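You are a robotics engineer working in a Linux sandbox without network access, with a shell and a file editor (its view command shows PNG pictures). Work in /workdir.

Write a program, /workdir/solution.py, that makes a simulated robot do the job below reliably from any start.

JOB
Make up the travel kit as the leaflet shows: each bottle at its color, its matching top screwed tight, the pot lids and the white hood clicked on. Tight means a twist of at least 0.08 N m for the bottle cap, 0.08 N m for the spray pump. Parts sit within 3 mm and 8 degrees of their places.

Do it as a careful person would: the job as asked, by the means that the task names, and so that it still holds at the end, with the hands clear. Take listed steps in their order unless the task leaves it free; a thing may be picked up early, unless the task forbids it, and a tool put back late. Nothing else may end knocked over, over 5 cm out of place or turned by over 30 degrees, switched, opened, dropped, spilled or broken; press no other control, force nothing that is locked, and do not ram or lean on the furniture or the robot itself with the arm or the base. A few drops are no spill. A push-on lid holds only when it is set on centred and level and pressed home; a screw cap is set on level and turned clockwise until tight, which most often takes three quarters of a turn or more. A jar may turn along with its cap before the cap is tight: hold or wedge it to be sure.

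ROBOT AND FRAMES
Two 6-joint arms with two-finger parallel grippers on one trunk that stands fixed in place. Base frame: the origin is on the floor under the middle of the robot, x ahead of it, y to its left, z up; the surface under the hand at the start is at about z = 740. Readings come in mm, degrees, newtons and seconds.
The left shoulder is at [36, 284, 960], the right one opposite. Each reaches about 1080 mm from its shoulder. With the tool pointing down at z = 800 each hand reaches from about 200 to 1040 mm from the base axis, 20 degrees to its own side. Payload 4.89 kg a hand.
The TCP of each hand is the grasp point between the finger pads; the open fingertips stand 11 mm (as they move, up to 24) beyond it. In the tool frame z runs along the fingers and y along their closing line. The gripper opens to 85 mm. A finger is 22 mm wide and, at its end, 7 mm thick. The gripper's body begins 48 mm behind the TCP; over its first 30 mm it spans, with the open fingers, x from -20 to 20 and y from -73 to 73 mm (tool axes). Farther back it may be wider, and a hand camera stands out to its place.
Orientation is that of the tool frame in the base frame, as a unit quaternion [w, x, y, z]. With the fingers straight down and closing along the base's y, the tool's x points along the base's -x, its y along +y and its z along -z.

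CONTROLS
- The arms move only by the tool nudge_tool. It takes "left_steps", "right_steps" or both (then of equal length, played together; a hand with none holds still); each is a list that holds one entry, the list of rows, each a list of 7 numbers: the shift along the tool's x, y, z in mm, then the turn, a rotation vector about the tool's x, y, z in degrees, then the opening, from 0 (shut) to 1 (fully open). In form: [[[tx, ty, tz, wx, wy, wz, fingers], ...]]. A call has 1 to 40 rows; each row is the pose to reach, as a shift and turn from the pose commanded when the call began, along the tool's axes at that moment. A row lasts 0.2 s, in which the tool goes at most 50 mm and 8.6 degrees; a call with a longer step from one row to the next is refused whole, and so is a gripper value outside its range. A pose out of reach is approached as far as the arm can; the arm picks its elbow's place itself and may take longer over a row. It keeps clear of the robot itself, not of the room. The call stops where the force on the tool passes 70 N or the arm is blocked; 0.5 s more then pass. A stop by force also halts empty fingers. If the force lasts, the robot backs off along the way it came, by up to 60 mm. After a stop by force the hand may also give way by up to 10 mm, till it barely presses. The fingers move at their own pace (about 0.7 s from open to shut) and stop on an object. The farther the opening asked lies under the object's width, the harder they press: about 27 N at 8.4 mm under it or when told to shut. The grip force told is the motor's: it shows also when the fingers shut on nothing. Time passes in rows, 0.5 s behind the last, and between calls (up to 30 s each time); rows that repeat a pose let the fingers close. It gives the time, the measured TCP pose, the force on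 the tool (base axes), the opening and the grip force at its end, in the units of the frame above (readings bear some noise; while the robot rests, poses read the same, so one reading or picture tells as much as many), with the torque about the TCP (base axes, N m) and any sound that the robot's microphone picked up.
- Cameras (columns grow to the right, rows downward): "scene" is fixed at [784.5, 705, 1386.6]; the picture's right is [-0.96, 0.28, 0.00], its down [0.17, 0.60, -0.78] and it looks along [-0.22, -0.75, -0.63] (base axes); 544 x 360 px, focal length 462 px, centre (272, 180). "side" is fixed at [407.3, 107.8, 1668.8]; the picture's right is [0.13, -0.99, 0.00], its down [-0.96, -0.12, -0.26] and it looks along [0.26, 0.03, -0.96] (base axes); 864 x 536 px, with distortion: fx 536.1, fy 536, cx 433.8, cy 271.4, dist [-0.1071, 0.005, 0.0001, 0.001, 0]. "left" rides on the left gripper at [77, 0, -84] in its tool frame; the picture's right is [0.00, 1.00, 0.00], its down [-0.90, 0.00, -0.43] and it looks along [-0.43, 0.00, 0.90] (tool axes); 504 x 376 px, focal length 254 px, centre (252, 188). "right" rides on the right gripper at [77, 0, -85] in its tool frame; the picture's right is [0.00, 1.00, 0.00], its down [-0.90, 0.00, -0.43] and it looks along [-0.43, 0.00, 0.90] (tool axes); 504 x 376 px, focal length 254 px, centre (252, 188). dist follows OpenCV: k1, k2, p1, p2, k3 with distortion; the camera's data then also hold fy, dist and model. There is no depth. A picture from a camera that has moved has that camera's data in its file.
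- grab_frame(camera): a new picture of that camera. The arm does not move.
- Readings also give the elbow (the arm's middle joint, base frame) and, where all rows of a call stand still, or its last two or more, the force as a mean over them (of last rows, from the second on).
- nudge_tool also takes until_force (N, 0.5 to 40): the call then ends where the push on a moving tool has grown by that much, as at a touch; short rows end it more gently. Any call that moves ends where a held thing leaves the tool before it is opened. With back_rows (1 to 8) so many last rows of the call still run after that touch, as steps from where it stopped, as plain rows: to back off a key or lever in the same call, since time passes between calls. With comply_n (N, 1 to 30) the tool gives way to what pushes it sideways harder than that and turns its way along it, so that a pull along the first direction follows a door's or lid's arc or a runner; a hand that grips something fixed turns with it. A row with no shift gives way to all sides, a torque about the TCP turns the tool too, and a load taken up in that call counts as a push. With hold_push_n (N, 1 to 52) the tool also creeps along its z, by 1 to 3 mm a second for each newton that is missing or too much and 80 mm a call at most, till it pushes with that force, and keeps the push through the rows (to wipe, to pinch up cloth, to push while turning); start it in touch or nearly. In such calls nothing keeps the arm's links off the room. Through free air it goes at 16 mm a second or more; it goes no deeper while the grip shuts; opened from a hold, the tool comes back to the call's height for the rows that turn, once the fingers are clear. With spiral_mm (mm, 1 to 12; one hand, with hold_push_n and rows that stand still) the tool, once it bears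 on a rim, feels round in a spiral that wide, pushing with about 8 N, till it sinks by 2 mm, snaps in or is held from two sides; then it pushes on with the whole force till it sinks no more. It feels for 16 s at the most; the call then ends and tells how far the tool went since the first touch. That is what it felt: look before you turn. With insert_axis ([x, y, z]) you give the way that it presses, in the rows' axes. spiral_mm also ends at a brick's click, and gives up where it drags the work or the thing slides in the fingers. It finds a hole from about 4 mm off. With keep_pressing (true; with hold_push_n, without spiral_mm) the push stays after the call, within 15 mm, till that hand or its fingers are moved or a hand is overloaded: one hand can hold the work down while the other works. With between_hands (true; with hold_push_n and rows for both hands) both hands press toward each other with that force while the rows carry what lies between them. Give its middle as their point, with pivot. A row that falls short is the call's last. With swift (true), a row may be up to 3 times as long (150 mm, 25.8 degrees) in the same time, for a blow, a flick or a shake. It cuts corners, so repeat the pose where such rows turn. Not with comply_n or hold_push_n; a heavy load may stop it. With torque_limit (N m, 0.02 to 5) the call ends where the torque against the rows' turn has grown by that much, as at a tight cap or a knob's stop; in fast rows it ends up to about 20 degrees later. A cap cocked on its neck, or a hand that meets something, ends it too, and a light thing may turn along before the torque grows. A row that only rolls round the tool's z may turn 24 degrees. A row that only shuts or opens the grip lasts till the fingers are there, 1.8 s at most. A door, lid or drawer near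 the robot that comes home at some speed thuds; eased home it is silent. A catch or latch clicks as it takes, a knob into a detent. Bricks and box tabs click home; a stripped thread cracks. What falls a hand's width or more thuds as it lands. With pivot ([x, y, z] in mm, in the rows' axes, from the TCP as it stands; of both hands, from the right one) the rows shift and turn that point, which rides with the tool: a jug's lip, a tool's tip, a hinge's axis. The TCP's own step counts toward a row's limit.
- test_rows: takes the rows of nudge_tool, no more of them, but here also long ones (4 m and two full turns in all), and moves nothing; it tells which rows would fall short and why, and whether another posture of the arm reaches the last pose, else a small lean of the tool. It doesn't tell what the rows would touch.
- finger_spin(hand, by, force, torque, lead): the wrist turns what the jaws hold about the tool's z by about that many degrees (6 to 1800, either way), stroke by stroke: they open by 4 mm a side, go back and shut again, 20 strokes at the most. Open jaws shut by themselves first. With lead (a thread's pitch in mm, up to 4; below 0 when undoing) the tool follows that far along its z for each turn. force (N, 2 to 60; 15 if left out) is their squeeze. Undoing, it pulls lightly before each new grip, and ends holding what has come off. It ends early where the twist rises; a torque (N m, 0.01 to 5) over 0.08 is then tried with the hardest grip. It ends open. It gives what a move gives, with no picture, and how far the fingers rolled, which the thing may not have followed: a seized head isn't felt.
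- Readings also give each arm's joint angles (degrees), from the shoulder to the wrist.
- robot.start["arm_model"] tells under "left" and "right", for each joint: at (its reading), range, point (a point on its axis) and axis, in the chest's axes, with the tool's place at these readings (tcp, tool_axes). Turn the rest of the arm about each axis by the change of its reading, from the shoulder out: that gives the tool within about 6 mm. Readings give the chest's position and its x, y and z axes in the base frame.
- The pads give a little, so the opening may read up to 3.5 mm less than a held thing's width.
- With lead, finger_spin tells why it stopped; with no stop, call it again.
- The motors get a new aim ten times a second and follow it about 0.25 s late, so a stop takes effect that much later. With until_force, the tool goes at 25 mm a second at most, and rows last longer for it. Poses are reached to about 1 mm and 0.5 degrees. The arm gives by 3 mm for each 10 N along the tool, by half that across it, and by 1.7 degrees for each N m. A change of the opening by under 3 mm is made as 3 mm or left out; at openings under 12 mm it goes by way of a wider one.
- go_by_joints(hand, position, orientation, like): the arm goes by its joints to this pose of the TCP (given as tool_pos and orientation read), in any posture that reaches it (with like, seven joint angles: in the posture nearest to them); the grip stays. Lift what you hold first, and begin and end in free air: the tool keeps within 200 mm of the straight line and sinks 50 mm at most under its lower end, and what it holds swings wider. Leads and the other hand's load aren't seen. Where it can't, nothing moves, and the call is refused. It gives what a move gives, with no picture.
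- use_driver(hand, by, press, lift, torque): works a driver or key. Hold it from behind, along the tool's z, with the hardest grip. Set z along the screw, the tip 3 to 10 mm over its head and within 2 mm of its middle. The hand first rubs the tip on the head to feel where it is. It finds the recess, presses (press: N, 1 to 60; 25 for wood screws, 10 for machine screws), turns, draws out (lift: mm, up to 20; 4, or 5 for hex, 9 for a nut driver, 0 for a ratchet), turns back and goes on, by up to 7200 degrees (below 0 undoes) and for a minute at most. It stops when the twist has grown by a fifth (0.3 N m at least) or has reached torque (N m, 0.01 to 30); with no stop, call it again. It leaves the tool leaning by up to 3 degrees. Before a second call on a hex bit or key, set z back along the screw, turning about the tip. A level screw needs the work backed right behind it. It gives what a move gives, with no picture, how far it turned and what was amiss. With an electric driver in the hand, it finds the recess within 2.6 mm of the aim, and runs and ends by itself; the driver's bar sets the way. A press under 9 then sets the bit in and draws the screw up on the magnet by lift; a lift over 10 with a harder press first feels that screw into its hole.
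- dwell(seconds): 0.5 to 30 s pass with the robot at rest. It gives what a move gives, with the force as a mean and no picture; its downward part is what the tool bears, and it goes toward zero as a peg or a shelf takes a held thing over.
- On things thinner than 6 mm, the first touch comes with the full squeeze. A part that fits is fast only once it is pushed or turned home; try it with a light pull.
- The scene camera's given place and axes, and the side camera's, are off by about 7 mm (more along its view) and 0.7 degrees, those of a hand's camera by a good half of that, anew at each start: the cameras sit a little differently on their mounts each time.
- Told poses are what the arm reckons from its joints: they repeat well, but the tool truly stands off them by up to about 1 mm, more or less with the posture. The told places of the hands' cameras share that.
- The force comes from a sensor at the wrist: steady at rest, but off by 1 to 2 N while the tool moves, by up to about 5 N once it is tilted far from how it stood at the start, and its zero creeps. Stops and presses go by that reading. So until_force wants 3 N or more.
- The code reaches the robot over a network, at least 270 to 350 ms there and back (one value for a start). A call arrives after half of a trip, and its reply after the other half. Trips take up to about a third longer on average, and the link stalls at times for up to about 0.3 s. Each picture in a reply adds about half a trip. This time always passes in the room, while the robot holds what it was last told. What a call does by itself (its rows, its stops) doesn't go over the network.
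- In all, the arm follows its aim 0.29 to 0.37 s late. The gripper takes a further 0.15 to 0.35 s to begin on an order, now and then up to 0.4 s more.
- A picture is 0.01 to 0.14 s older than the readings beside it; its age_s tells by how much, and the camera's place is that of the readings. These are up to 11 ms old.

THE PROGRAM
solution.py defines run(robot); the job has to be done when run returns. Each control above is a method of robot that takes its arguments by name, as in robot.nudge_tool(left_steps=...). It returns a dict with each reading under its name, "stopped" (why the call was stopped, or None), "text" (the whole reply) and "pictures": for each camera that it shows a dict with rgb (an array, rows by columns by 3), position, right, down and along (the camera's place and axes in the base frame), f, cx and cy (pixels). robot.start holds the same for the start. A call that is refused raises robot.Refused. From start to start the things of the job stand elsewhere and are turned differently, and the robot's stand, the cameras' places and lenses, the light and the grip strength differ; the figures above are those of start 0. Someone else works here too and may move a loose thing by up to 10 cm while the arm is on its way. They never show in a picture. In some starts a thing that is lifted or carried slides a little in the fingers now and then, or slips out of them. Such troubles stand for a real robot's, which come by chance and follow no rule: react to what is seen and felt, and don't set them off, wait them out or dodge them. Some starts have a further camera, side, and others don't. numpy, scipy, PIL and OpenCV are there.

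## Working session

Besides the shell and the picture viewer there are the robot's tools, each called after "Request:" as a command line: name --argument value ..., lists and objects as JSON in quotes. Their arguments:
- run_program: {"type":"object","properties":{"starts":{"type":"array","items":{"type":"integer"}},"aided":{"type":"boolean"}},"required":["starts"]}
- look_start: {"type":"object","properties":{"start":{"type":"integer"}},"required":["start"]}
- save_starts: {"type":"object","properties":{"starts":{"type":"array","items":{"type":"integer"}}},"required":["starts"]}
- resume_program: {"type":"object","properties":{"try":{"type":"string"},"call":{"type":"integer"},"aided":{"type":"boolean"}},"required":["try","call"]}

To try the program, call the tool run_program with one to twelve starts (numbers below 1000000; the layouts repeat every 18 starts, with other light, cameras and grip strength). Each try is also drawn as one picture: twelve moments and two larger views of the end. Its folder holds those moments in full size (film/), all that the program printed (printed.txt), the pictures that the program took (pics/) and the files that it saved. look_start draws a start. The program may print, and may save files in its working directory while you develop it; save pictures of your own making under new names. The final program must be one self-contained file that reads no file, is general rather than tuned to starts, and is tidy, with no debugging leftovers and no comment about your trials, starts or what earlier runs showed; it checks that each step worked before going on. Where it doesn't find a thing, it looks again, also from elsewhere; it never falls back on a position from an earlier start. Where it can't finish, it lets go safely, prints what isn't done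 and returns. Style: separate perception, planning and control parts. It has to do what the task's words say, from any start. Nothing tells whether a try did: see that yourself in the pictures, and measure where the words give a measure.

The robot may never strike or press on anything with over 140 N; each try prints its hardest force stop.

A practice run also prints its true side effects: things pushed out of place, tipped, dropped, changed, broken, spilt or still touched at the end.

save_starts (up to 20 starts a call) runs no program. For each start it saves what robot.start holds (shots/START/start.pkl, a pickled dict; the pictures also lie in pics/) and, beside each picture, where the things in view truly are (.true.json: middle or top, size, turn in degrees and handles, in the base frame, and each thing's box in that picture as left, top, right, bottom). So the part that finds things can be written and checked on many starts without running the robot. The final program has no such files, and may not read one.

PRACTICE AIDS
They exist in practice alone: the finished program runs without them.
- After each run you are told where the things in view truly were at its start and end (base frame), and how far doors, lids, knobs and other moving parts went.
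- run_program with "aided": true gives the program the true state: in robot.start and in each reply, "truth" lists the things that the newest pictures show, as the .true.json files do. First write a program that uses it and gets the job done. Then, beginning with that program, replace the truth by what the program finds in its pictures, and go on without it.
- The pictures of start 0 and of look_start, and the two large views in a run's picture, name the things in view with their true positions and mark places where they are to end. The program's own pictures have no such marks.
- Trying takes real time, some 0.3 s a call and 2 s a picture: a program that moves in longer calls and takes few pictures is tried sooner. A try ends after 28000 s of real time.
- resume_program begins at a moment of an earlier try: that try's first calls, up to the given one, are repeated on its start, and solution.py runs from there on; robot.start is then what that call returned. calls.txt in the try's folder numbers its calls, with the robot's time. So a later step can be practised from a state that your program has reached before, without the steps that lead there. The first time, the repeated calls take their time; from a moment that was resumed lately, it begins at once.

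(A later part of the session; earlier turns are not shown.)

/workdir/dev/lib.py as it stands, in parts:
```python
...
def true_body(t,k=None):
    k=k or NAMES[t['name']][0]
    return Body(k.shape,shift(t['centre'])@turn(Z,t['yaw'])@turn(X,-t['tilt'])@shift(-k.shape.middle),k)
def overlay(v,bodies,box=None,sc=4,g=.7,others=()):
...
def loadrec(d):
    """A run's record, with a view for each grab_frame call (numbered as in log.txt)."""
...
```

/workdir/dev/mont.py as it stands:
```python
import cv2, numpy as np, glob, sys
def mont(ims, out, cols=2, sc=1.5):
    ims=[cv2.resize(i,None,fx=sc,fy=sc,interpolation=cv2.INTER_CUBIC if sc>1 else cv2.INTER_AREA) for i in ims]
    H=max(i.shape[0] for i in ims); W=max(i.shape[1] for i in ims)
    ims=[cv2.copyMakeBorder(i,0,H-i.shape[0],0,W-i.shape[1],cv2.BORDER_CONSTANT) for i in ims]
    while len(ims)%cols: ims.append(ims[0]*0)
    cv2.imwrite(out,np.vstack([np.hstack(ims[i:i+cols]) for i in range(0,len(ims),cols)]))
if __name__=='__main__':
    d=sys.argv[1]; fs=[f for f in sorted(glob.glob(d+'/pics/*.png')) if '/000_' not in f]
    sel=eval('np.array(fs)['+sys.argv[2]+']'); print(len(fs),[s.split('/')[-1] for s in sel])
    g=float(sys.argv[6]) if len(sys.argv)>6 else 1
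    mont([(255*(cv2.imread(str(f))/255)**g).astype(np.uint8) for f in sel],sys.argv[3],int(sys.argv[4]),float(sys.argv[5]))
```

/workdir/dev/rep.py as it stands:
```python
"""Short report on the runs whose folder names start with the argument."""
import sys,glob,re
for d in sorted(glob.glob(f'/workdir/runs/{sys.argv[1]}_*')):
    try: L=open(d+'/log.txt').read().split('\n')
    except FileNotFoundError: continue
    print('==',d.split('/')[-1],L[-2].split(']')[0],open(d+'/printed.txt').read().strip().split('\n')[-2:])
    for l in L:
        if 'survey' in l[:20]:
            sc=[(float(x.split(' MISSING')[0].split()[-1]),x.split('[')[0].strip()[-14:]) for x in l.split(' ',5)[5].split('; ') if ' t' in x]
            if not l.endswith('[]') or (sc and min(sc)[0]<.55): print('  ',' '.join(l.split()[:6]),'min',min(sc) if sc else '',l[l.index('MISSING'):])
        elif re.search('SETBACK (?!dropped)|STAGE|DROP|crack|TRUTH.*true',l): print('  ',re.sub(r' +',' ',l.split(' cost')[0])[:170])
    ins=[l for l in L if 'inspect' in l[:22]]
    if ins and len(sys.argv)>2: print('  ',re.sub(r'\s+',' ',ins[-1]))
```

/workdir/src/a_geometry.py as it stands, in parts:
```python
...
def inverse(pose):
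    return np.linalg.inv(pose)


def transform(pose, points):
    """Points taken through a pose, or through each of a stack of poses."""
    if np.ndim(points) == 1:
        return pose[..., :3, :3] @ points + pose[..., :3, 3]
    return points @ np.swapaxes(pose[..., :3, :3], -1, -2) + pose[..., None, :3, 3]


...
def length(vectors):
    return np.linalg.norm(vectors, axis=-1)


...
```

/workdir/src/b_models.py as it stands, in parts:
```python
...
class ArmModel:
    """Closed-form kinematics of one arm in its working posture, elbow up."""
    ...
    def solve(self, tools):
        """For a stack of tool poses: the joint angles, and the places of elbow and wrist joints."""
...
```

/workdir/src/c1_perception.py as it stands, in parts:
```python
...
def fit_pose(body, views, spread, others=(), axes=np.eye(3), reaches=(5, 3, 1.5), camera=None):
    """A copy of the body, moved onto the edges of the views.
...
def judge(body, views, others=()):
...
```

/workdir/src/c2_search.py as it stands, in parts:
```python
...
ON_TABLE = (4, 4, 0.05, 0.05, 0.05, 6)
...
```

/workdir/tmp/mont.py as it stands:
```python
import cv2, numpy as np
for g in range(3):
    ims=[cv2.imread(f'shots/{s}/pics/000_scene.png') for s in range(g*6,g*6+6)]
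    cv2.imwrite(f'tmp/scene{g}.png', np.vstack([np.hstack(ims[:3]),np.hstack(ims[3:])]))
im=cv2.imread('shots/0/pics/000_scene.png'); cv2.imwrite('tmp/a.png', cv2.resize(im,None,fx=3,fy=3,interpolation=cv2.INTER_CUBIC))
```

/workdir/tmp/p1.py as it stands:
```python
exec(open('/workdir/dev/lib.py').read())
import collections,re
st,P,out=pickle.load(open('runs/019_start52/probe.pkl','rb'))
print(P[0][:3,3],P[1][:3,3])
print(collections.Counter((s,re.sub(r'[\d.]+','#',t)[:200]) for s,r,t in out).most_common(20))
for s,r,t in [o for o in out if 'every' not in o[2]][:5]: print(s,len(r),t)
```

```bash
cd /workdir; cat >> tmp/p1.py <<'EOF'
M={s:ArmModel(s,st) for s in ('left','right')}
print({s:m.base for s,m in M.items()})
rows=[]
for s,r,t in out:
    o=M['left' if s=='right' else 'right']
    J=M[s].solve(r)[1]
    oj=o.solve(np.array([P[0 if s=='right' else 1]]))[1][0]
    d=length(J[:,1:]-o.base).min()
    rows.append((d,s,'meet' in t,'every' in t,J[-1,3].round(),J[-1,2].round(),J[-1,1].round()))
for r in sorted(rows,key=lambda r:r[0])[:14]: print(r)
for s,r,t in out:
    if 'meet' in t or 'joint 3' in t: print(t,M[s].solve(r)[1][-3:].round(),M[s].solve(r)[0][-3:])
for i,s in enumerate(M): print(M[s].solve(P[i][None]))
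print(st['arm_model']['right'])
EOF
python3 tmp/p1.py | tail -n +8
```

```text
{'left': array([ 59.8, 420.1, 960. ]), 'right': array([  59.8, -419.9,  960. ])}
(np.float64(219.80624335516882), 'left', True, False, array([ 210., -264.,  995.]), array([ 178., -188., 1051.]), array([ 301., -135., 1051.]))
(np.float64(312.02213121055206), 'left', False, True, array([ 232., -183., 1067.]), array([ 186.,  -98., 1094.]), array([ 304.,  -34., 1094.]))
(np.float64(314.5135885346669), 'left', True, False, array([ 398., -389.,  966.]), array([ 351., -312., 1009.]), array([ 466., -242., 1009.]))
(np.float64(322.97079120063887), 'left', False, True, array([ 345., -268.,  958.]), array([ 304., -204., 1023.]), array([ 416., -131., 1023.]))
(np.float64(332.37408627307633), 'left', False, True, array([ 368., -296.,  967.]), array([ 326., -231., 1030.]), array([ 438., -158., 1030.]))
(np.float64(348.7099069333031), 'right', False, True, array([247., 128., 926.]), array([209.,  68., 997.]), array([323.,  -3., 997.]))
(np.float64(352.62972948038134), 'left', False, True, array([ 315., -180., 1004.]), array([ 269., -114., 1063.]), array([ 379.,  -38., 1063.]))
(np.float64(368.00190881661143), 'right', False, True, array([370., 223., 982.]), array([311., 143., 998.]), array([418.,  64., 998.]))
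(np.float64(371.4826784724655), 'left', False, True, array([ 319., -154.,  974.]), array([262., -77., 948.]), array([369.,   3., 948.]))
(np.float64(372.12061843460026), 'right', False, True, array([368., 212., 965.]), array([310., 135., 941.]), array([417.,  54., 941.]))
(np.float64(373.0495659375388), 'left', False, False, array([ 255., -105.,  998.]), array([207., -34., 947.]), array([318.,  42., 947.]))
(np.float64(373.6974488053559), 'right', False, False, array([209.,  81., 912.]), array([162.,   5., 866.]), array([277., -65., 866.]))
(np.float64(373.93160198014345), 'right', False, True, array([366., 208., 995.]), array([305., 128., 994.]), array([412.,  47., 994.]))
(np.float64(375.73350732498636), 'left', False, True, array([ 367., -207., 1000.]), array([ 310., -132., 1033.]), array([ 417.,  -51., 1033.]))
right hand would fall short: row 20 (row 20: joint 3 at its end (1 is at the shoulder); short by 68.0 mm and 259.0 degrees; another posture of the arm reaches the last pose) [[[ 332. -204. 1205.]
  [ 604.   11. 1023.]
  [ 521.  116. 1023.]
  [ 588.  170. 1074.]]

 [[ 340. -192. 1183.]
  [ 616.   32. 1017.]
  [ 531.  136. 1017.]
  [ 597.  190. 1070.]]

 [[ 364. -166. 1114.]
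  [ 627.   54.  924.]
  [ 541.  156.  924.]
  [ 606.  210.  978.]]] [[  38.37   54.8    62.92  148.36  105.94 -137.6 ]
 [  39.13   58.28   56.8   146.64  106.83 -143.16]
 [  39.84   68.73   50.25  151.47  107.72 -148.77]]
left hand would fall short: row 18, 19 (row 18: the arm would meet the other arm; short by 3.0 mm and 0.0 degrees; another posture of the arm reaches the last pose) [[[ 245.  139. 1219.]
  [ 455. -182. 1140.]
  [ 343. -256. 1140.]
  [ 394. -333. 1102.]]

 [[ 252.  116. 1187.]
  [ 460. -212. 1139.]
  [ 347. -284. 1139.]
  [ 396. -361. 1098.]]

 [[ 268.   81. 1109.]
  [ 466. -242. 1009.]
  [ 351. -312. 1009.]
  [ 398. -389.  966.]]] [[ 56.72  52.37  49.27  79.31 122.73 153.3 ]
 [ 57.65  57.77  39.21  72.99 123.54 158.38]
 [ 58.51  69.42  35.41  79.16 124.33 163.43]]
left hand would fall short: row 18, 19, 20 (row 18: the arm would meet the other arm; short by 5.0 mm and 1.0 degrees; no clear posture reaches the last pose from here; it does with the tool turned by [5.0, 8.0, 12.0] degrees about the base axes) [[[ 166.  191. 1302.]
  [ 301. -101. 1077.]
  [ 179. -157. 1077.]
  [ 215. -235. 1025.]]

 [[ 169.  168. 1284.]
  [ 301. -135. 1072.]
  [ 178. -188. 1072.]
  [ 210. -264. 1015.]]

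 [[ 173.  160. 1276.]
  [ 301. -135. 1051.]
  [ 178. -188. 1051.]
  [ 210. -264.  995.]]] [[ 65.15  36.47  88.49  93.81 131.73 -39.94]
 [ 66.54  40.34  82.41  88.29 132.71 -42.44]
 [ 66.54  41.9   83.13  90.58 132.71 -42.44]]
(array([[-27.62, -32.54, 111.77,  79.24,  90.  , -27.62]]), array([[[-142.74,  314.11, 1318.29],
        [ 198.47,  492.66, 1391.5 ],
        [ 260.6 ,  373.94, 1391.5 ],
        [ 349.2 ,  420.3 , 1391.5 ]]]))
(array([[-27.65, -32.48, 111.55,  79.01,  89.9 , -27.65]]), array([[[-142.39, -313.98, 1318.5 ],
        [ 198.54, -492.58, 1392.89],
        [ 260.72, -373.88, 1392.89],
        [ 349.3 , -420.28, 1392.8 ]]]))
{'at': [10.59, 2.74, 0.0, 102.85, 105.56, 89.93, 10.56], 'range': [[-170.0, 170.0], [-95.0, 112.0], [0.0, 0.0], [2.0, 164.0], [-66.0, 273.0], [-170.0, 170.0], [-175.0, 175.0]], 'point': [[60.0, -420.0, 0.0], [34.6, -284.4, 0.0], [34.6, -284.4, 0.0], [78.7, -409.4, 424.5], [449.8, -340.0, 319.1], [426.5, -215.1, 319.1], [524.7, -196.6, 219.1]], 'axis': [[0.0, 0.0, 1.0], [-0.1839, 0.983, 0.0], [0.0, 0.0, 0.0], [-0.1839, 0.983, 0.0], [0.1839, -0.983, 0.0], [-0.983, -0.1839, 0.0006], [-0.0008, 0.0011, -1.0]], 'slides': [False, False, False, False, False, False, False], 'tcp': [524.6, -196.5, 77.0], 'tool_axes': [[-1.0, -0.0006, 0.0008], [-0.0006, 1.0, 0.0011], [-0.0008, 0.0011, -1.0]]}
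```

```bash
cd /workdir; python3 dev/rep.py 018 | cut -c1-190 | awk '{k=$0; sub(/\[[0-9]+ [0-9]+\]/,"",k); if (c[k]++<2) print}' | head -190
```

```text
== 018_start50 [703 1713 ['The travel kit is made up.', 'cpu 144']
   [50 124] DROP teal bottle row 6 at [-123. 24. 127.]
   [65 150] PLAN teal bottle 0.3s STAGE 90
   [80 184] PLAN teal bottle 0.2s STAGE 0
   [120 264] DROP yellow bottle row 1 at [-131. -40. 125.]
   [160 346] DROP pink bottle row 0 at [-141. 59. 91.]
   [201 433] DROP teal cap row 7 at [ 34. -60. 82.]
   [216 459] PLAN teal cap 0.4s STAGE 90
   [231 492] PLAN teal cap 0.2s STAGE 0
   [283 672] DROP yellow cap row 6 at [116. -75. 60.]
   [331 826] DROP spray pump row 2 at [ -75. -169. 67.]
   [346 853] PLAN spray pump 0.7s STAGE 90
   [397 1039] DROP hood row 0 at [158. 1. 64.]
   [444 1136] DROP pot row 11 at [-78. -61. 65.]
   [486 1242] DROP pot row 3 at [-153. -108. 65.]
   [524 1323] DROP pot lid row 14 at [-34. -56. 89.]
   [539 1349] PLAN pot lid 0.4s STAGE 90
   [544 1365] SETBACK the pot lid has shifted
   [557 1388] PLAN pot lid 0.3s STAGE 90
   [572 1421] PLAN pot lid 0.3s STAGE 0
   [621 1530] DROP pot lid row 2 at [ 137. -151. 58.]
   [666 1619] DROP funnel row 4 at [-177. -35. 57.]
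== 018_start52 [1262 3753 ['Not done: spray pump, hood, pot, pot lid, funnel', 'cpu 1684']
   [50 124] DROP teal bottle row 3 at [-192. 59. 125.]
   [89 198] DROP yellow bottle row 8 at [-18. 13. 133.]
   [104 225] PLAN yellow bottle 0.1s STAGE 0
   [109 239] SETBACK the yellow bottle has shifted
   [122 263] PLAN yellow bottle 0.2s STAGE 0
   [162 344] DROP pink bottle row 9 at [ 54. 26. 133.]
   [177 370] PLAN pink bottle 0.2s STAGE 0
   [215 450] DROP teal cap row 11 at [ 58. -22. 95.]
   [264 600] DROP yellow cap row 11 at [-26. -81. 73.]
   [279 626] PLAN yellow cap 0.1s STAGE 0
   [324 793] SETBACK the arm fell short of its goal
   [339 826] SETBACK the arm fell short of its goal
   [405 968] DROP spray pump row 4 at [143. 2. 66.]
   [420 996] survey 3s 6 3 min (0.72, 'pot') MISSING ['spray pump']
   [420 996] TRUTH (little funnel t69 ok) | spray pump true [173. 7. 45.] t180; got None
   [434 1037] survey 4s 12 3 min (0.72, 'hood') MISSING ['spray pump']
   [434 1037] TRUTH (little funnel t69 ok) | spray pump true [173. 7. 45.] t180; got None
   [434 1037] survey 4s 12 3 min (0.72, 'hood') MISSING ['spray pump']
   [434 1037] SETBACK no spray pump is in sight
   [447 1071] survey 3s 6 3 min (0.71, 'pot') MISSING ['spray pump']
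   [463 1121] survey 4s 12 3 min (0.73, 'pot') MISSING ['spray pump']
   [463 1121] survey 4s 12 3 min (0.73, 'pot') MISSING ['spray pump']
   [463 1121] SETBACK no spray pump is in sight
   [476 1154] survey 2s 6 3 min (0.72, 'pot') MISSING ['spray pump']
   [492 1193] survey 4s 12 3 min (0.69, 'pot') MISSING ['spray pump']
   [492 1193] survey 3s 12 3 min (0.69, 'pot') MISSING ['spray pump']
   [505 1226] survey 2s 6 3 min (0.71, 'pot') MISSING ['spray pump']
   [521 1264] survey 4s 12 3 min (0.7, 'hood') MISSING ['spray pump']
   [521 1264] survey 4s 12 3 min (0.7, 'hood') MISSING ['spray pump']
   [534 1298] survey 3s 6 3 min (0.74, 'pot') MISSING ['spray pump']
   [550 1338] survey 4s 12 3 min (0.71, 'pot') MISSING ['spray pump']
   [550 1338] survey 4s 12 3 min (0.71, 'pot') MISSING ['spray pump']
   [558 1366] DROP pot row 9 at [-106. -96. 116.]
   [573 1392] survey 16s 6 3 min (0.52, 'pot') MISSING ['spray pump']
   [573 1392] TRUTH (little pot t90 ok) | (little funnel t69 ok) | spray pump true [173. 7. 45.] t180; got None
   [589 1445] survey 3s 12 3 min (0.52, 'pot') MISSING ['spray pump']
   [589 1445] TRUTH (little pot t90 ok) | (little funnel t69 ok) | spray pump true [173. 7. 45.] t180; got None
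   [589 1445] survey 3s 12 3 min (0.52, 'pot') MISSING ['spray pump']
   [589 1445] PLAN pot 0.2s STAGE 0
   [629 1542] DROP pot row 15 at [ 54. -30. 116.]
   [644 1568] survey 3s 6 3 min (0.74, 'hood') MISSING ['spray pump']
   [660 1607] survey 4s 12 3 min (0.71, 'hood') MISSING ['spray pump']
   [660 1607] survey 4s 12 3 min (0.71, 'hood') MISSING ['spray pump']
   [683 1662] DROP pot lid row 3 at [ 117. -121. 109.]
   [698 1689] survey 3s 6 3 min (0.75, 'hood') MISSING ['spray pump']
   [698 1689] TRUTH (little funnel t69 ok) | spray pump true [173. 5. 45.] t180; got None
   [714 1729] survey 4s 12 3 min (0.73, 'hood') MISSING ['spray pump']
   [714 1729] TRUTH (little funnel t69 ok) | spray pump true [173. 5. 45.] t180; got None
   [714 1729] survey 4s 12 3 min (0.73, 'hood') MISSING ['spray pump']
   [744 1803] DROP pot lid row 12 at [ 54. -30. 115.]
   [759 1829] survey 20s 6 3 min (0.76, '3 hood') MISSING ['spray pump', 'pot']
   [759 1829] TRUTH little pot true [ 54. -30. 32.] t0; got (([77., 76., -1.]), 0) | (little funnel t69 ok) | spray pump true [172. 5. 45.] t180; got None
   [775 1885] survey 30s 12 3 min (0.73, '3 hood') MISSING ['spray pump', 'pot']
   [775 1885] TRUTH little pot true [ 54. -30. 32.] t0; got (([77., 76., -1.]), 0) | (little funnel t69 ok) | spray pump true [172. 5. 45.] t180; got None
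   [775 1885] survey 30s 12 3 min (0.73, '3 hood') MISSING ['spray pump', 'pot']
   [775 1885] SETBACK no pot is in sight
   [788 1938] survey 17s 6 3 min (0.75, '3 hood') MISSING ['spray pump', 'pot']
   [804 2002] survey 28s 12 3 min (0.75, '3 hood') MISSING ['spray pump', 'pot']
   [804 2002] survey 28s 12 3 min (0.75, '3 hood') MISSING ['spray pump', 'pot']
   [804 2002] SETBACK no pot is in sight
   [817 2055] survey 16s 6 3 min (0.74, '3 hood') MISSING ['spray pump', 'pot']
   [833 2109] survey 30s 12 3 min (0.71, '3 hood') MISSING ['spray pump', 'pot']
   [833 2109] survey 30s 12 3 min (0.71, '3 hood') MISSING ['spray pump', 'pot']
   [846 2162] survey 18s 6 3 min (0.75, '3 hood') MISSING ['spray pump', 'pot']
   [862 2217] survey 32s 12 3 min (0.73, '3 hood') MISSING ['spray pump', 'pot']
   [862 2217] survey 32s 12 3 min (0.73, '3 hood') MISSING ['spray pump', 'pot']
   [875 2270] survey 18s 6 3 min (0.72, '3 hood') MISSING ['spray pump', 'pot']
   [889 2327] survey 31s 12 3 min (0.7, '3 hood') MISSING ['spray pump', 'pot']
   [889 2327] survey 31s 12 3 min (0.7, '3 hood') MISSING ['spray pump', 'pot']
   [902 2380] survey 18s 6 3 min (0.73, '3 hood') MISSING ['spray pump', 'pot']
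   [918 2446] survey 29s 12 3 min (0.74, '3 hood') MISSING ['spray pump', 'pot']
   [918 2446] survey 30s 12 3 min (0.74, '3 hood') MISSING ['spray pump', 'pot']
   [931 2499] survey 18s 6 3 min (0.72, '3 hood') MISSING ['spray pump', 'pot']
   [960 2607] survey 18s 6 3 min (0.75, '3 hood') MISSING ['spray pump', 'pot']
   [976 2662] survey 31s 12 3 min (0.74, '3 hood') MISSING ['spray pump', 'pot']
   [976 2662] survey 29s 12 3 min (0.74, '3 hood') MISSING ['spray pump', 'pot']
   [989 2715] survey 17s 6 3 min (0.76, '3 hood') MISSING ['spray pump', 'pot']
   [1005 2770] survey 31s 12 3 min (0.72, '3 hood') MISSING ['spray pump', 'pot']
   [1005 2770] survey 29s 12 3 min (0.72, '3 hood') MISSING ['spray pump', 'pot']
   [1005 2770] SETBACK the funnel cannot be taken as it lies
   [1018 2823] survey 17s 6 3 min (0.75, '3 hood') MISSING ['spray pump', 'pot']
   [1034 2877] survey 30s 12 3 min (0.72, '3 hood') MISSING ['spray pump', 'pot']
   [1034 2877] survey 29s 12 3 min (0.72, '3 hood') MISSING ['spray pump', 'pot']
   [1034 2877] SETBACK the funnel cannot be taken as it lies
   [1047 2930] survey 18s 6 3 min (0.76, '3 hood') MISSING ['spray pump', 'pot']
   [1061 2988] survey 32s 12 3 min (0.72, '3 hood') MISSING ['spray pump', 'pot']
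   [1061 2988] survey 32s 12 3 min (0.72, '3 hood') MISSING ['spray pump', 'pot']
   [1074 3040] survey 18s 6 3 min (0.73, '3 hood') MISSING ['spray pump', 'pot']
   [1090 3106] survey 28s 12 3 min (0.74, '3 hood') MISSING ['spray pump', 'pot']
   [1103 3158] survey 17s 6 3 min (0.74, '3 hood') MISSING ['spray pump', 'pot']
   [1119 3212] survey 26s 12 3 min (0.71, '3 hood') MISSING ['spray pump', 'pot']
   [1119 3212] survey 26s 12 3 min (0.71, '3 hood') MISSING ['spray pump', 'pot']
   [1132 3266] survey 16s 6 3 min (0.75, '3 hood') MISSING ['spray pump', 'pot']
   [1148 3318] survey 28s 12 3 min (0.73, '3 hood') MISSING ['spray pump', 'pot']
   [1148 3318] survey 26s 12 3 min (0.73, '3 hood') MISSING ['spray pump', 'pot']
   [1161 3371] survey 17s 6 3 min (0.72, '3 hood') MISSING ['spray pump', 'pot']
   [1175 3427] survey 25s 12 3 min (0.72, '3 hood') MISSING ['spray pump', 'pot']
   [1175 3427] survey 26s 12 3 min (0.72, '3 hood') MISSING ['spray pump', 'pot']
   [1188 3480] survey 15s 6 3 min (0.76, '3 hood') MISSING ['spray pump', 'pot']
   [1204 3541] survey 25s 12 3 min (0.75, '3 hood') MISSING ['spray pump', 'pot']
   [1204 3541] survey 25s 12 3 min (0.75, '3 hood') MISSING ['spray pump', 'pot']
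   [1217 3594] survey 15s 6 3 min (0.75, '3 hood') MISSING ['spray pump', 'pot']
   [1233 3647] survey 28s 12 3 min (0.72, '3 hood') MISSING ['spray pump', 'pot']
   [1233 3647] survey 28s 12 3 min (0.72, '3 hood') MISSING ['spray pump', 'pot']
   [1246 3700] survey 16s 6 3 min (0.74, '3 hood') MISSING ['spray pump', 'pot']
   [1262 3753] survey 28s 12 3 min (0.74, '3 hood') MISSING ['spray pump', 'pot']
== 018_start53 [1305 3768 ['Not done: teal cap, pot, pot lid, funnel', 'cpu 1638']
   [50 121] DROP teal bottle row 8 at [-118. 37. 127.]
   [65 146] TRUTH square shampoo bottle true [-214. 53. 40.] t0; got (([-65., -14., -1.]), 0) | (spray pump t90 ok) | (square shampoo bottle t90 ok)
   [65 146] PLAN teal bottle 0.4s STAGE 90
   [80 180] PLAN teal bottle 0.1s STAGE 0
   [119 254] DROP yellow bottle row 10 at [-69. -12. 133.]
   [159 327] DROP pink bottle row 1 at [-157. 17. 91.]
   [174 354] PLAN pink bottle 0.5s STAGE 90
   [190 391] PLAN pink bottle 0.2s STAGE 0
   [230 471] DROP teal cap row 10 at [107. 3. 95.]
   [245 497] PLAN teal cap 0.4s STAGE 90
   [250 511] SETBACK the teal cap is not where it was
   [268 548] SETBACK the teal cap is not where it was
   [409 841] DROP yellow cap row 6 at [90. -3. 99.]
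   [424 867] TRUTH (bottle cap t180 ok) | bottle cap true [120. -12. 9.] t0; got (([-9., -9., -0.]), 180) | (spray pump t90 ok) | (bottle cap t180 ok)
   [424 867] PLAN yellow cap 0.4s STAGE 90
   [439 897] PLAN yellow cap 0.1s STAGE 0
   [491 1073] DROP spray pump row 10 at [103. -57. 80.]
   [541 1236] DROP hood row 1 at [132. 39. 64.]
   [586 1328] DROP pot row 12 at [-63. -77. 74.]
   [601 1354] PLAN pot 0.2s STAGE 0
   [642 1450] DROP pot row 5 at [ 85. -57. 72.]
   [657 1476] survey 15s 6 3 min (0.68, 'teal cap') MISSING ['pot']
   [657 1476] TRUTH little pot true [124. -86. 20.] t90; got (([167., 87., 12.]), 0) | (little funnel t68 ok) | (bottle cap t180 ok)
   [673 1527] survey 26s 12 3 min (0.64, 'teal cap') MISSING ['pot']
   [673 1527] TRUTH little pot true [124. -86. 20.] t90; got (([167., 87., 12.]), 0) | (little funnel t68 ok) | (bottle cap t180 ok)
   [673 1527] survey 25s 12 3 min (0.48, 'pot') MISSING []
   [678 1568] SETBACK the pot is not where it was
   [691 1591] survey 15s 6 3 min (0.67, 'teal cap') MISSING ['pot']
   [705 1645] survey 28s 12 3 min (0.63, 'teal cap') MISSING ['pot']
   [705 1645] survey 26s 12 3 min (0.48, 'pot') MISSING []
   [710 1687] SETBACK the pot is not where it was
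   [723 1710] survey 15s 6 3 min (0.68, 'teal cap') MISSING ['pot']
   [739 1770] survey 26s 12 3 min (0.65, 'teal cap') MISSING ['pot']
   [739 1770] survey 27s 12 3 min (0.45, 'pot') MISSING []
   [757 1836] survey 16s 6 3 min (0.67, 'teal cap') MISSING ['pot']
   [773 1889] survey 28s 12 3 min (0.64, 'teal cap') MISSING ['pot']
   [773 1889] survey 29s 12 3 min (0.49, 'pot') MISSING []
   [807 2005] survey 27s 12 3 min (0.61, 'teal cap') MISSING ['pot']
   [807 2005] survey 26s 12 3 min (0.47, 'pot') MISSING []
   [825 2070] survey 16s 6 3 min (0.67, 'teal cap') MISSING ['pot']
   [839 2125] survey 29s 12 3 min (0.62, 'teal cap') MISSING ['pot']
   [839 2125] survey 29s 12 3 min (0.46, 'pot') MISSING []
   [857 2189] survey 17s 6 3 min (0.67, 'teal cap') MISSING ['pot']
   [873 2252] survey 28s 12 3 min (0.65, 'teal cap') MISSING ['pot']
   [873 2252] survey 28s 12 3 min (0.46, 'pot') MISSING []
   [891 2318] survey 17s 6 3 min (0.67, 'teal cap') MISSING ['pot']
   [907 2372] survey 30s 12 3 min (0.63, 'teal cap') MISSING ['pot']
   [907 2372] survey 30s 12 3 min (0.49, 'pot') MISSING []
   [941 2490] survey 29s 12 3 min (0.63, 'teal cap') MISSING ['pot']
   [941 2490] survey 29s 12 3 min (0.47, 'pot') MISSING []
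   [959 2554] survey 17s 6 3 min (0.68, 'teal cap') MISSING ['pot']
   [975 2608] survey 29s 12 3 min (0.66, 'teal cap') MISSING ['pot']
   [975 2608] survey 27s 12 3 min (0.48, 'pot') MISSING []
   [984 2661] DROP pot lid row 10 at [ 21. -104. 109.]
   [999 2687] survey 16s 6 3 min (0.69, 'teal cap') MISSING ['pot']
   [1015 2740] survey 27s 12 3 min (0.63, 'teal cap') MISSING ['pot']
   [1015 2740] survey 27s 12 3 min (0.47, 'pot') MISSING []
   [1046 2832] DROP funnel row 14 at [-22. -61. 124.]
   [1061 2859] survey 16s 6 3 min (0.66, 'funnel') MISSING ['pot']
   [1061 2859] TRUTH little pot true [124. -86. 20.] t90; got (([166., 87., 12.]), 0) | (little funnel t68 ok) | (bottle cap t180 ok)
```

```bash
cd /workdir; cat > tmp/p2.py <<'EOF'
exec(open('/workdir/dev/lib.py').read())
st,rec,V,caddy=loadrec('018_start53')
ims=[]
for n,v in V.items():
    if 643<n<760:
        ts=[t for t in v.truth if t['name']=='little pot' and t['tilt']>45]
        if ts:
            t=ts[0]; b=true_body(t); f=fit_pose(b,[v],ON_TABLE,[caddy]); j=judge(f,[v],[caddy])
            print(n,v.side,transform(inverse(caddy.pose),np.array(t['centre'])).round(),t['tilt'],t['yaw'],'e%.2f c%.2f s%.1f'%(j.edges,j.colour,j.seen),(f.centre-b.centre).round(1))
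            if len(ims)<12 and j.seen: ims.append(overlay(v,[f],(f.centre,45,300),others=[caddy]))
cv2.imwrite('tmp/m.png',np.vstack([np.hstack((ims+[ims[0]*0]*12)[i:i+4]) for i in (0,4,8)]))
EOF
python3 tmp/p2.py
```

```text
647 left [124. -86.  20.] 90 96.0 e0.51 c0.99 s0.9 [0.3 1.8 0. ]
649 left [124. -86.  20.] 90 96.0 e0.59 c0.99 s0.8 [-0.   1.4  0. ]
651 left [124. -86.  20.] 90 96.0 e0.49 c0.99 s0.9 [ 0.7  1.8 -0. ]
653 left [124. -86.  20.] 90 96.0 e0.00 c0.00 s0.0 [0. 0. 0.]
655 left [124. -86.  20.] 90 96.0 e0.00 c0.00 s0.0 [0. 0. 0.]
657 left [124. -86.  20.] 90 96.0 e0.50 c1.00 s0.9 [0.4 0.8 0. ]
659 left [124. -86.  20.] 90 96.0 e0.41 c0.99 s0.9 [0.3 1.6 0. ]
662 left [124. -86.  20.] 90 96.0 e0.64 c0.99 s0.9 [0.7 1.4 0. ]
665 left [124. -86.  20.] 90 96.0 e0.00 c0.00 s0.0 [0. 0. 0.]
667 left [124. -86.  20.] 90 96.0 e0.59 c0.98 s0.5 [ 0.6  1.4 -0. ]
670 left [124. -86.  20.] 90 96.0 e0.00 c0.00 s0.0 [0. 0. 0.]
673 left [124. -86.  20.] 90 96.0 e0.00 c0.00 s0.0 [0. 0. 0.]
675 left [124. -86.  20.] 90 96.0 e0.60 c0.82 s0.8 [0.5 1.2 0. ]
678 left [124. -86.  20.] 90 96.0 e0.61 c0.21 s0.9 [0.9 0.9 0. ]
681 left [124. -86.  20.] 90 96.0 e0.51 c0.99 s0.9 [0.3 1.9 0. ]
683 left [124. -86.  20.] 90 96.0 e0.62 c0.99 s0.8 [0.  1.3 0. ]
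685 left [124. -86.  20.] 90 96.0 e0.48 c0.99 s0.9 [ 0.4  1.8 -0. ]
687 left [124. -86.  20.] 90 96.0 e0.00 c0.00 s0.0 [0. 0. 0.]
689 left [124. -86.  20.] 90 96.0 e0.00 c0.00 s0.0 [0. 0. 0.]
691 left [124. -86.  20.] 90 96.0 e0.50 c1.00 s0.9 [0.2 1.4 0. ]
693 left [124. -86.  20.] 90 96.0 e0.56 c0.98 s0.6 [ 0.6  0.8 -0. ]
695 left [124. -86.  20.] 90 96.0 e0.61 c0.99 s0.9 [0.9 1.  0. ]
697 left [124. -86.  20.] 90 96.0 e0.50 c1.00 s0.8 [ 0.4  0.8 -0. ]
699 left [124. -86.  20.] 90 96.0 e0.42 c0.99 s0.5 [ 1.4  1.9 -0. ]
702 left [124. -86.  20.] 90 96.0 e0.00 c0.00 s0.0 [0. 0. 0.]
705 left [124. -86.  20.] 90 96.0 e0.00 c0.00 s0.0 [0. 0. 0.]
707 left [124. -86.  20.] 90 96.0 e0.59 c0.83 s0.8 [0.6 1.2 0. ]
710 left [124. -86.  20.] 90 96.0 e0.61 c0.38 s0.9 [1.  1.2 0. ]
713 left [124. -86.  20.] 90 96.0 e0.51 c0.99 s0.9 [-0.   1.7  0. ]
715 left [124. -86.  20.] 90 96.0 e0.58 c0.99 s0.8 [0.3 1.6 0. ]
717 left [124. -86.  20.] 90 96.0 e0.48 c0.99 s0.9 [ 0.3  1.7 -0. ]
719 left [124. -86.  20.] 90 96.0 e0.00 c0.00 s0.0 [0. 0. 0.]
721 left [124. -86.  20.] 90 96.0 e0.00 c0.00 s0.0 [0. 0. 0.]
723 left [124. -86.  20.] 90 96.0 e0.47 c0.99 s0.9 [ 0.  1. -0.]
725 left [124. -86.  20.] 90 96.0 e0.44 c0.99 s0.9 [0.4 1.8 0. ]
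728 left [124. -86.  20.] 90 96.0 e0.57 c0.99 s0.8 [1.  0.7 0. ]
731 left [124. -86.  20.] 90 96.0 e0.53 c1.00 s0.8 [ 1.5  1.2 -0. ]
733 left [124. -86.  20.] 90 96.0 e0.42 c0.99 s0.9 [ 1.6  2.1 -0. ]
736 left [124. -86.  20.] 90 96.0 e0.00 c0.00 s0.0 [0. 0. 0.]
739 left [124. -86.  20.] 90 96.0 e0.00 c0.00 s0.0 [0. 0. 0.]
741 left [124. -86.  20.] 90 96.0 e0.63 c0.82 s0.8 [0.2 1.4 0. ]
744 left [124. -86.  20.] 90 96.0 e0.60 c0.25 s0.9 [1. 1. 0.]
747 left [124. -86.  20.] 90 96.0 e0.50 c0.99 s0.9 [0.3 1.7 0. ]
749 left [124. -86.  20.] 90 96.0 e0.63 c0.99 s0.8 [0.1 1.4 0. ]
751 left [124. -86.  20.] 90 96.0 e0.49 c0.99 s0.9 [ 0.6  1.7 -0. ]
753 left [124. -86.  20.] 90 96.0 e0.00 c0.00 s0.0 [0. 0. 0.]
755 left [124. -86.  20.] 90 96.0 e0.00 c0.00 s0.0 [0. 0. 0.]
757 left [124. -86.  20.] 90 96.0 e0.49 c1.00 s0.9 [0.2 1.  0. ]
759 left [124. -86.  20.] 90 96.0 e0.37 c0.99 s0.9 [0.4 1.6 0. ]
```

View /workdir/tmp/m.png

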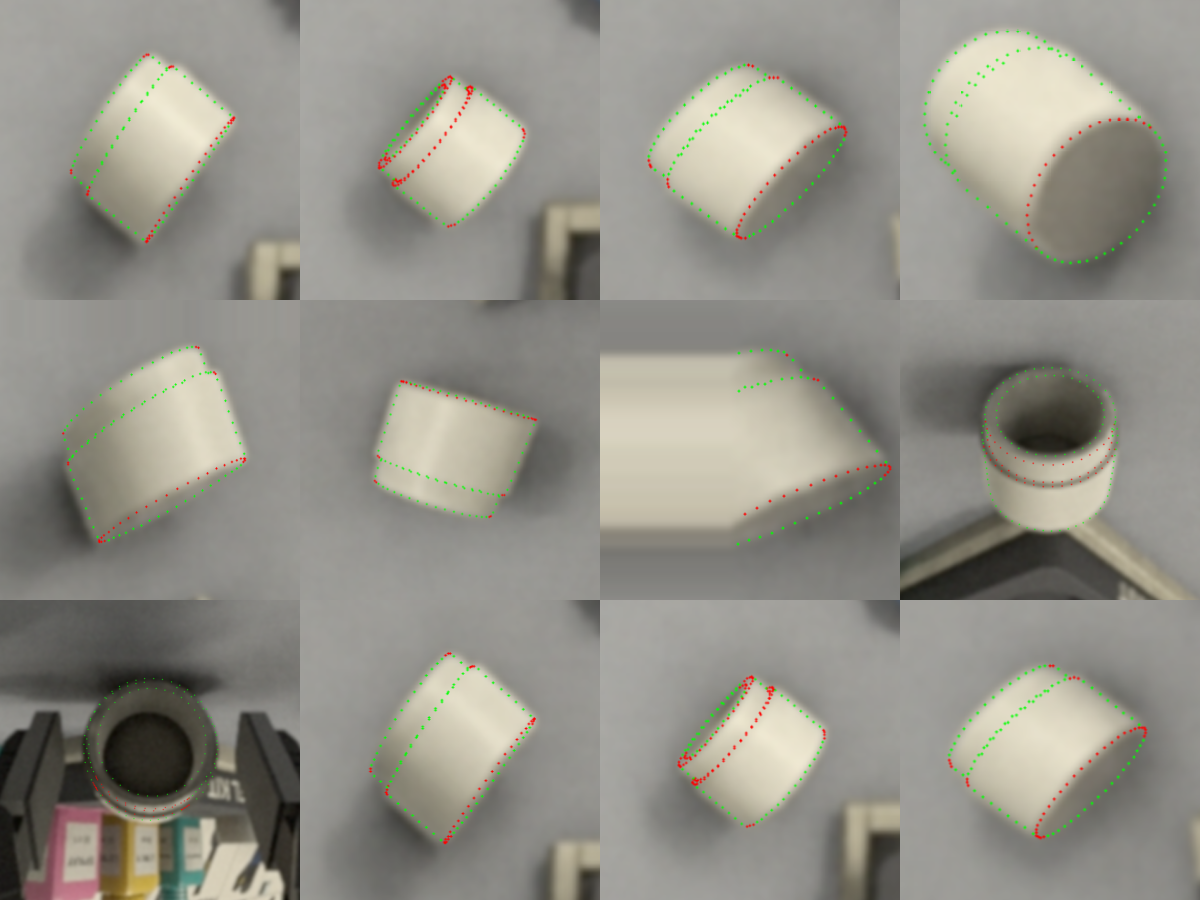

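```bash
cd /workdir; grep -h "  track .*False" runs/01[5-8]*/log.txt | cut -c1-120 | awk '{k=$4 $5 $7 $8 $9; if (c[k]++<1) print}' | head -70
```

```text
[198 660]   track pot False e0.01 c0.00 s0.8 d [0. 0. 0.] err [ 85.9 -31.   -0.7] tilt 0
[212 688]   track pot False e0.01 c0.00 s4.9 d [0. 0. 0.] err [ 85.9 -31.   -0.7] tilt 0
[252 771]   track pot lid False e0.65 c0.39 s0.7 d [0. 0. 0.] err [ 0.4  0.6 -1. ] tilt 0
[211 638]   track hood False e0.01 c0.00 s1.0 d [0. 0. 0.] err [ 64.4 -27.8  -0.6] tilt 0
[224 662]   track hood False e0.02 c0.00 s3.7 d [0. 0. 0.] err [ 64.4 -27.8  -0.6] tilt 0
[148 435]   track spray pump False e0.15 c0.06 s0.8 d [0. 0. 0.] err [ 37.6 -23.1  -0.2] tilt 90
[162 464]   track spray pump False e0.12 c0.05 s2.7 d [0. 0. 0.] err [ 37.6 -23.1  -0.2] tilt 90
[231 671]   track pot lid False e0.69 c0.43 s0.7 d [0. 0. 0.] err [ 0.3  0.5 -0.3] tilt 0
[322 914]   track funnel False e0.02 c0.00 s0.8 d [0. 0. 0.] err [39.1 83.8  9.1] tilt 68
[341 960]   track funnel False e0.10 c0.00 s1.6 d [0. 0. 0.] err [39.1 83.8  9.1] tilt 68
[257 734]   track pot lid False e0.71 c0.41 s0.7 d [0. 0. 0.] err [-1.   2.1 -1.1] tilt 0
[93 220]   track teal cap False e0.07 c0.03 s1.0 d [0. 0. 0.] err [ 24.1 -17.6  -0.1] tilt 0
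[106 245]   track teal cap False e0.09 c0.01 s3.0 d [0. 0. 0.] err [ 24.1 -17.6  -0.1] tilt 0
[148 447]   track spray pump False e0.08 c0.00 s0.8 d [0. 0. 0.] err [-48.7 -37.7   0.7] tilt 90
[161 470]   track spray pump False e0.10 c0.01 s2.4 d [0. 0. 0.] err [-48.7 -37.7   0.7] tilt 90
[161 470]   track pot False e0.42 c0.81 s3.0 d [0. 0. 0.] err [0.4 0.8 1.2] tilt 0
[227 697]   track pot False e0.15 c0.29 s0.8 d [0. 0. 0.] err [-56.3  26.4   6. ] tilt 0
[240 721]   track pot False e0.40 c0.63 s1.8 d [0. 0. 0.] err [-56.3  26.4   6. ] tilt 0
[242 742]   track pot False e0.35 c0.89 s0.7 d [0. 0. 0.] err [0.7 1.9 6. ] tilt 0
[255 766]   track pot False e0.43 c0.80 s2.0 d [0. 0. 0.] err [0.7 1.9 6. ] tilt 0
[270 811]   track pot False e0.39 c0.82 s2.0 d [0. 0. 0.] err [0.9 2.  6. ] tilt 0
[287 877]   track pot False e0.34 c0.88 s0.7 d [0. 0. 0.] err [0.7 2.2 6. ] tilt 0
[302 923]   track pot False e0.34 c0.90 s0.7 d [0. 0. 0.] err [0.5 2.2 6. ] tilt 0
[330 992]   track pot False e0.42 c0.81 s2.0 d [0. 0. 0.] err [0.8 1.6 6. ] tilt 0
[335 1018]   track pot False e0.35 c0.75 s0.7 d [0. 0. 0.] err [3.9 3.1 6. ] tilt 0
[365 1110]   track pot False e0.35 c0.87 s0.7 d [0. 0. 0.] err [0.7 1.7 6. ] tilt 0
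[378 1135]   track pot False e0.42 c0.81 s1.9 d [0. 0. 0.] err [0.7 1.7 6. ] tilt 0
[155 478]   track spray pump False e0.61 c0.32 s0.5 d [0. 0. 0.] err [ 2.1  1.5 -0.1] tilt 90
[580 1435]   track pot lid False e0.56 c0.40 s0.8 d [0. 0. 0.] err [1.8 1.3 0.1] tilt 90
[122 263]   track yellow bottle False e0.49 c0.83 s4.3 d [0. 0. 0.] err [ 3.1 -2.  -1.2] tilt 90
[279 626]   track funnel False e0.06 c0.06 s5.3 d [0. 0. 0.] err [22.5 32.7  9.2] tilt 69
[250 511]   track teal cap False e0.00 c0.00 s0.0 d [0. 0. 0.] err [ 1.3  2.2 -0.4] tilt 180
[322 660]   track teal cap False e0.36 c0.20 s0.3 d [0. 0. 0.] err [ 1.2  2.6 -0.4] tilt 180
[355 729]   track teal cap False e0.53 c0.52 s0.7 d [0. 0. 0.] err [ 0.5  1.1 -0.3] tilt 180
[388 798]   track teal cap False e0.54 c0.48 s0.7 d [0. 0. 0.] err [ 0.5  1.1 -0.3] tilt 180
[601 1354]   track funnel False e0.08 c0.21 s4.5 d [0. 0. 0.] err [11.  -8.2  9.9] tilt 68
[678 1568]   track pot False e0.57 c0.21 s0.9 d [0. 0. 0.] err [ 1.6  1.5 -1.1] tilt 90
[691 1591]   track pot False e0.49 c1.00 s3.5 d [0. 0. 0.] err [ 1.6  1.5 -1.1] tilt 90
[710 1687]   track pot False e0.58 c0.36 s0.9 d [0. 0. 0.] err [ 1.8  1.3 -1.1] tilt 90
[744 1813]   track pot False e0.56 c0.25 s0.9 d [0. 0. 0.] err [ 1.3  1.6 -1.1] tilt 90
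[778 1931]   track pot False e0.58 c0.26 s0.9 d [0. 0. 0.] err [ 1.8  1.5 -1.1] tilt 90
[812 2047]   track pot False e0.55 c0.19 s0.9 d [0. 0. 0.] err [ 1.8  1.5 -1.1] tilt 90
[844 2166]   track pot False e0.58 c0.23 s0.9 d [0. 0. 0.] err [ 1.6  1.4 -1.1] tilt 90
[878 2295]   track pot False e0.57 c0.29 s0.9 d [0. 0. 0.] err [ 1.8  1.6 -1.1] tilt 90
[912 2414]   track pot False e0.55 c0.30 s0.8 d [0. 0. 0.] err [ 2.1  1.3 -1.1] tilt 90
[925 2437]   track pot False e0.47 c0.99 s3.5 d [0. 0. 0.] err [ 2.1  1.3 -1.1] tilt 90
[946 2531]   track pot False e0.58 c0.34 s0.9 d [0. 0. 0.] err [ 1.6  1.6 -1.1] tilt 90
[590 1370]   track pot False e0.25 c0.85 s4.4 d [0. 0. 0.] err [ 6.9 -7.7 -1. ] tilt 180
[626 1470]   track pot False e0.18 c0.83 s4.4 d [0. 0. 0.] err [ 5.1 -9.9 -0.9] tilt 180
[644 1521]   track pot False e0.24 c0.85 s4.5 d [0. 0. 0.] err [ 5.2 -8.7 -0.9] tilt 180
[698 1673]   track pot False e0.23 c0.84 s4.4 d [0. 0. 0.] err [ 2.8 -9.6 -0.9] tilt 180
[775 1872]   track pot lid False e0.27 c0.72 s5.1 d [0. 0. 0.] err [ 8.7  0.8 -1.3] tilt 180
[793 1909]   track pot lid False e0.25 c0.69 s5.1 d [0. 0. 0.] err [ 9.3  0.7 -1.3] tilt 180
[811 1946]   track pot lid False e0.24 c0.68 s5.2 d [0. 0. 0.] err [10.2  0.4 -1.3] tilt 180
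[816 1960]   track pot lid False e0.65 c0.14 s0.8 d [0. 0. 0.] err [ 1.9  0.2 -1.3] tilt 180
[847 2020]   track pot lid False e0.25 c0.70 s5.1 d [0. 0. 0.] err [ 9.2  0.6 -1.3] tilt 180
[852 2034]   track pot lid False e0.65 c0.39 s0.8 d [0. 0. 0.] err [ 1.9  0.1 -1.3] tilt 180
[870 2071]   track pot lid False e0.57 c0.14 s0.8 d [0. 0. 0.] err [ 2.  -0.2 -1.2] tilt 180
[888 2108]   track pot lid False e0.62 c0.13 s0.8 d [0. 0. 0.] err [ 2.   0.  -1.2] tilt 180
[919 2168]   track pot lid False e0.27 c0.71 s5.1 d [0. 0. 0.] err [ 8.6  0.2 -1.1] tilt 180
```

```bash
cd /workdir; grep -B3 "has shifted" runs/01[5-8]*/log.txt | grep "track\|feel" | cut -c6-150 | head -40; echo; python3 dev/rep.py 018 | cut -c1-150 | awk '/018_start57/{p=1} p' | grep -v survey | awk '{k=$0; sub(/\[[0-9]+ [0-9]+\]/,"",k); if (c[k]++<1) print}' | head -50
```

```text
018_start50/log.txt-[541 1360]   track pot lid True e0.74 c0.99 s1.0 d [ 0.4 -0.1  0. ] err [ 0.3 -0.2  0.6] tilt 180
018_start50/log.txt-[543 1365]   feel 5 False above goal [-0.3  0.1 -0.4] F [ 0.7 -0.7 -0.2]
018_start50/log.txt-[544 1365]   track pot lid True e0.77 c0.88 s1.0 d [3.2 0.4 0. ] err [3.5 0.2 0.6] tilt 180
018_start52/log.txt-[106 233]   track yellow bottle True e0.71 c0.92 s0.9 d [ 1.  -1.3 -0. ] err [-0.3  0.7 -1.4] tilt 90
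018_start52/log.txt-[108 239]   feel 5 False above goal [-0.  -0.6 -0.4] F [-1.  -0.2  0.4]
018_start52/log.txt-[109 239]   track yellow bottle True e0.53 c0.79 s0.8 d [ 3.4 -2.7  0.1] err [ 3.1 -2.  -1.2] tilt 90
018_start57/log.txt-[574 1340]   track pot True e0.50 c1.00 s0.8 d [ 2.5 -3.7  0. ] err [ 2.  -2.6 -1. ] tilt 180
018_start57/log.txt-[576 1346]   feel 5 False above goal [ 0.3 -0.2 -0.2] F [-2.   0.1  1.8]
018_start57/log.txt-[577 1346]   track pot True e0.48 c0.75 s0.9 d [ 4.9 -5.   0. ] err [ 6.9 -7.7 -1. ] tilt 180
018_start57/log.txt-[592 1391]   track pot True e0.52 c1.00 s0.8 d [ 1.6 -3.1  0. ] err [ 1.2 -3.3 -1. ] tilt 180
018_start57/log.txt-[594 1398]   feel 5 False above goal [ 0.2 -0.1 -0.1] F [-1.9  0.7  1.4]
018_start57/log.txt-[595 1398]   track pot True e0.48 c0.90 s0.9 d [ 3.3 -6.2  0. ] err [ 4.4 -9.4 -0.9] tilt 180
018_start57/log.txt-[610 1440]   track pot True e0.51 c1.00 s0.8 d [ 1.9 -2.5  0. ] err [ 1.4 -2.6 -1. ] tilt 180
018_start57/log.txt-[612 1447]   feel 5 False above goal [ 0.1  0.3 -0.5] F [-1.6  0.5  1.4]
018_start57/log.txt-[613 1447]   track pot True e0.47 c0.77 s0.9 d [ 3.8 -7.3  0. ] err [ 5.1 -9.9 -0.9] tilt 180
018_start57/log.txt-[628 1491]   track pot True e0.51 c1.00 s0.8 d [ 2.  -2.9  0. ] err [ 1.4 -3.1 -1. ] tilt 180
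018_start57/log.txt-[630 1497]   feel 5 False above goal [ 0.1  0.2 -0.1] F [-1.2  0.1  1.4]
018_start57/log.txt-[631 1497]   track pot True e0.47 c0.81 s0.9 d [ 3.9 -5.7  0. ] err [ 5.2 -8.7 -0.9] tilt 180
018_start57/log.txt-[646 1541]   track pot True e0.49 c1.00 s0.8 d [ 2.1 -3.   0. ] err [ 1.8 -2.9 -1. ] tilt 180
018_start57/log.txt-[648 1547]   feel 5 False above goal [-0.2  0.   0.3] F [-1.5  0.6  1.9]
018_start57/log.txt-[649 1547]   track pot True e0.43 c0.69 s0.9 d [ 3.  -6.3  0. ] err [ 4.8 -9.2 -1. ] tilt 180
018_start57/log.txt-[664 1591]   track pot True e0.51 c1.00 s0.8 d [ 1.7 -3.1  0. ] err [ 1.4 -3.  -1. ] tilt 180
018_start57/log.txt-[666 1597]   feel 5 False above goal [-0.2  0.1  0. ] F [-1.6  0.6  1.6]
018_start57/log.txt-[667 1597]   track pot True e0.47 c0.71 s0.9 d [ 4.2 -6.2  0. ] err [ 5.5 -9.2 -0.9] tilt 180
018_start57/log.txt-[682 1643]   track pot True e0.51 c1.00 s0.8 d [ 1.7 -3.1  0. ] err [ 1.3 -3.2 -1. ] tilt 180
018_start57/log.txt-[684 1650]   feel 5 False above goal [-0.4 -0.2  0. ] F [-1.7 -0.2  1.4]
018_start57/log.txt-[685 1650]   track pot True e0.46 c0.74 s0.9 d [ 1.5 -6.4  0. ] err [ 2.8 -9.6 -0.9] tilt 180
018_start57/log.txt-[700 1695]   track pot True e0.49 c1.00 s0.8 d [ 1.8 -2.5  0. ] err [ 1.4 -2.6 -1. ] tilt 180
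018_start57/log.txt-[702 1701]   feel 5 False above goal [0.4 0.5 0.4] F [-1.8  0.5  1.9]
018_start57/log.txt-[703 1701]   track pot True e0.43 c0.69 s0.9 d [ 4.2 -6.5  0. ] err [ 5.6 -9.1 -0.9] tilt 180
018_start57/log.txt-[718 1746]   track pot True e0.51 c1.00 s0.8 d [ 1.8 -2.7  0. ] err [ 1.3 -2.8 -1. ] tilt 180
018_start57/log.txt-[720 1752]   feel 5 False above goal [ 0.2 -0.4 -0.4] F [-1.8  0.8  1.5]
018_start57/log.txt-[721 1752]   track pot True e0.50 c0.78 s0.9 d [ 3.9 -6.1  0.1] err [ 5.2 -8.9 -0.9] tilt 180
018_start57/log.txt-[759 1842]   track pot lid True e0.63 c0.97 s1.0 d [ 2.5 -0.2  0. ] err [ 2.   0.  -1.3] tilt 180
018_start57/log.txt-[761 1848]   feel 5 False above goal [0.6 0.4 0.4] F [-0.3  0.2  1.5]
018_start57/log.txt-[762 1848]   track pot lid True e0.68 c0.50 s0.8 d [6.8 0.8 0. ] err [ 8.7  0.8 -1.3] tilt 180
018_start57/log.txt-[777 1879]   track pot lid True e0.59 c0.97 s1.0 d [ 2.6 -0.   0. ] err [ 1.9 -0.  -1.3] tilt 180
018_start57/log.txt-[779 1885]   feel 5 False above goal [ 0.5  0.5 -0.3] F [-0.7  0.   1.6]
018_start57/log.txt-[780 1885]   track pot lid True e0.66 c0.63 s0.9 d [7.4 0.7 0. ] err [ 9.3  0.7 -1.3] tilt 180
018_start57/log.txt-[795 1916]   track pot lid True e0.61 c0.97 s1.0 d [ 2.3 -0.2  0. ] err [ 1.8 -0.2 -1.3] tilt 180

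== 018_start57 [972 2290 ['Not done: teal bottle, teal cap, pot, pot lid, pot lid', 'cpu 305']
   [53 134] DROP teal bottle row 8 at [-76. 30. 127.]
   [68 160] SETBACK the teal bottle cannot be taken as it lies
   [194 394] DROP yellow bottle row 4 at [-105. -75. 125.]
   [235 470] DROP pink bottle row 0 at [-130. 17. 97.]
   [277 558] DROP yellow cap row 10 at [ 34. 30. 115.]
   [292 584] PLAN yellow cap 0.3s STAGE 90
   [308 624] PLAN yellow cap 0.2s STAGE 0
   [362 792] DROP spray pump row 7 at [151. 42. 130.]
   [377 819] PLAN spray pump 0.7s STAGE 90
   [430 1009] DROP hood row 13 at [ 99. 8. 106.]
   [477 1105] DROP pot row 3 at [ -45. -113. 99.]
   [493 1135] PLAN pot 0.1s STAGE 0
   [498 1164] SETBACK the pot is not where it was
   [554 1281] DROP pot row 7 at [ -9. -112. 99.]
   [572 1318] PLAN pot 0.5s STAGE 90
   [577 1346] SETBACK the pot has shifted
   [608 1421] PLAN pot 0.4s STAGE 90
   [742 1809] DROP pot lid row 5 at [ 8. -80. 92.]
   [757 1835] PLAN pot lid 0.3s STAGE 90
   [762 1848] SETBACK the pot lid has shifted
   [775 1872] PLAN pot lid 0.4s STAGE 90
   [816 1960] SETBACK the pot lid is not where it was
   [930 2199] DROP funnel row 9 at [-121. -58. 108.]
```

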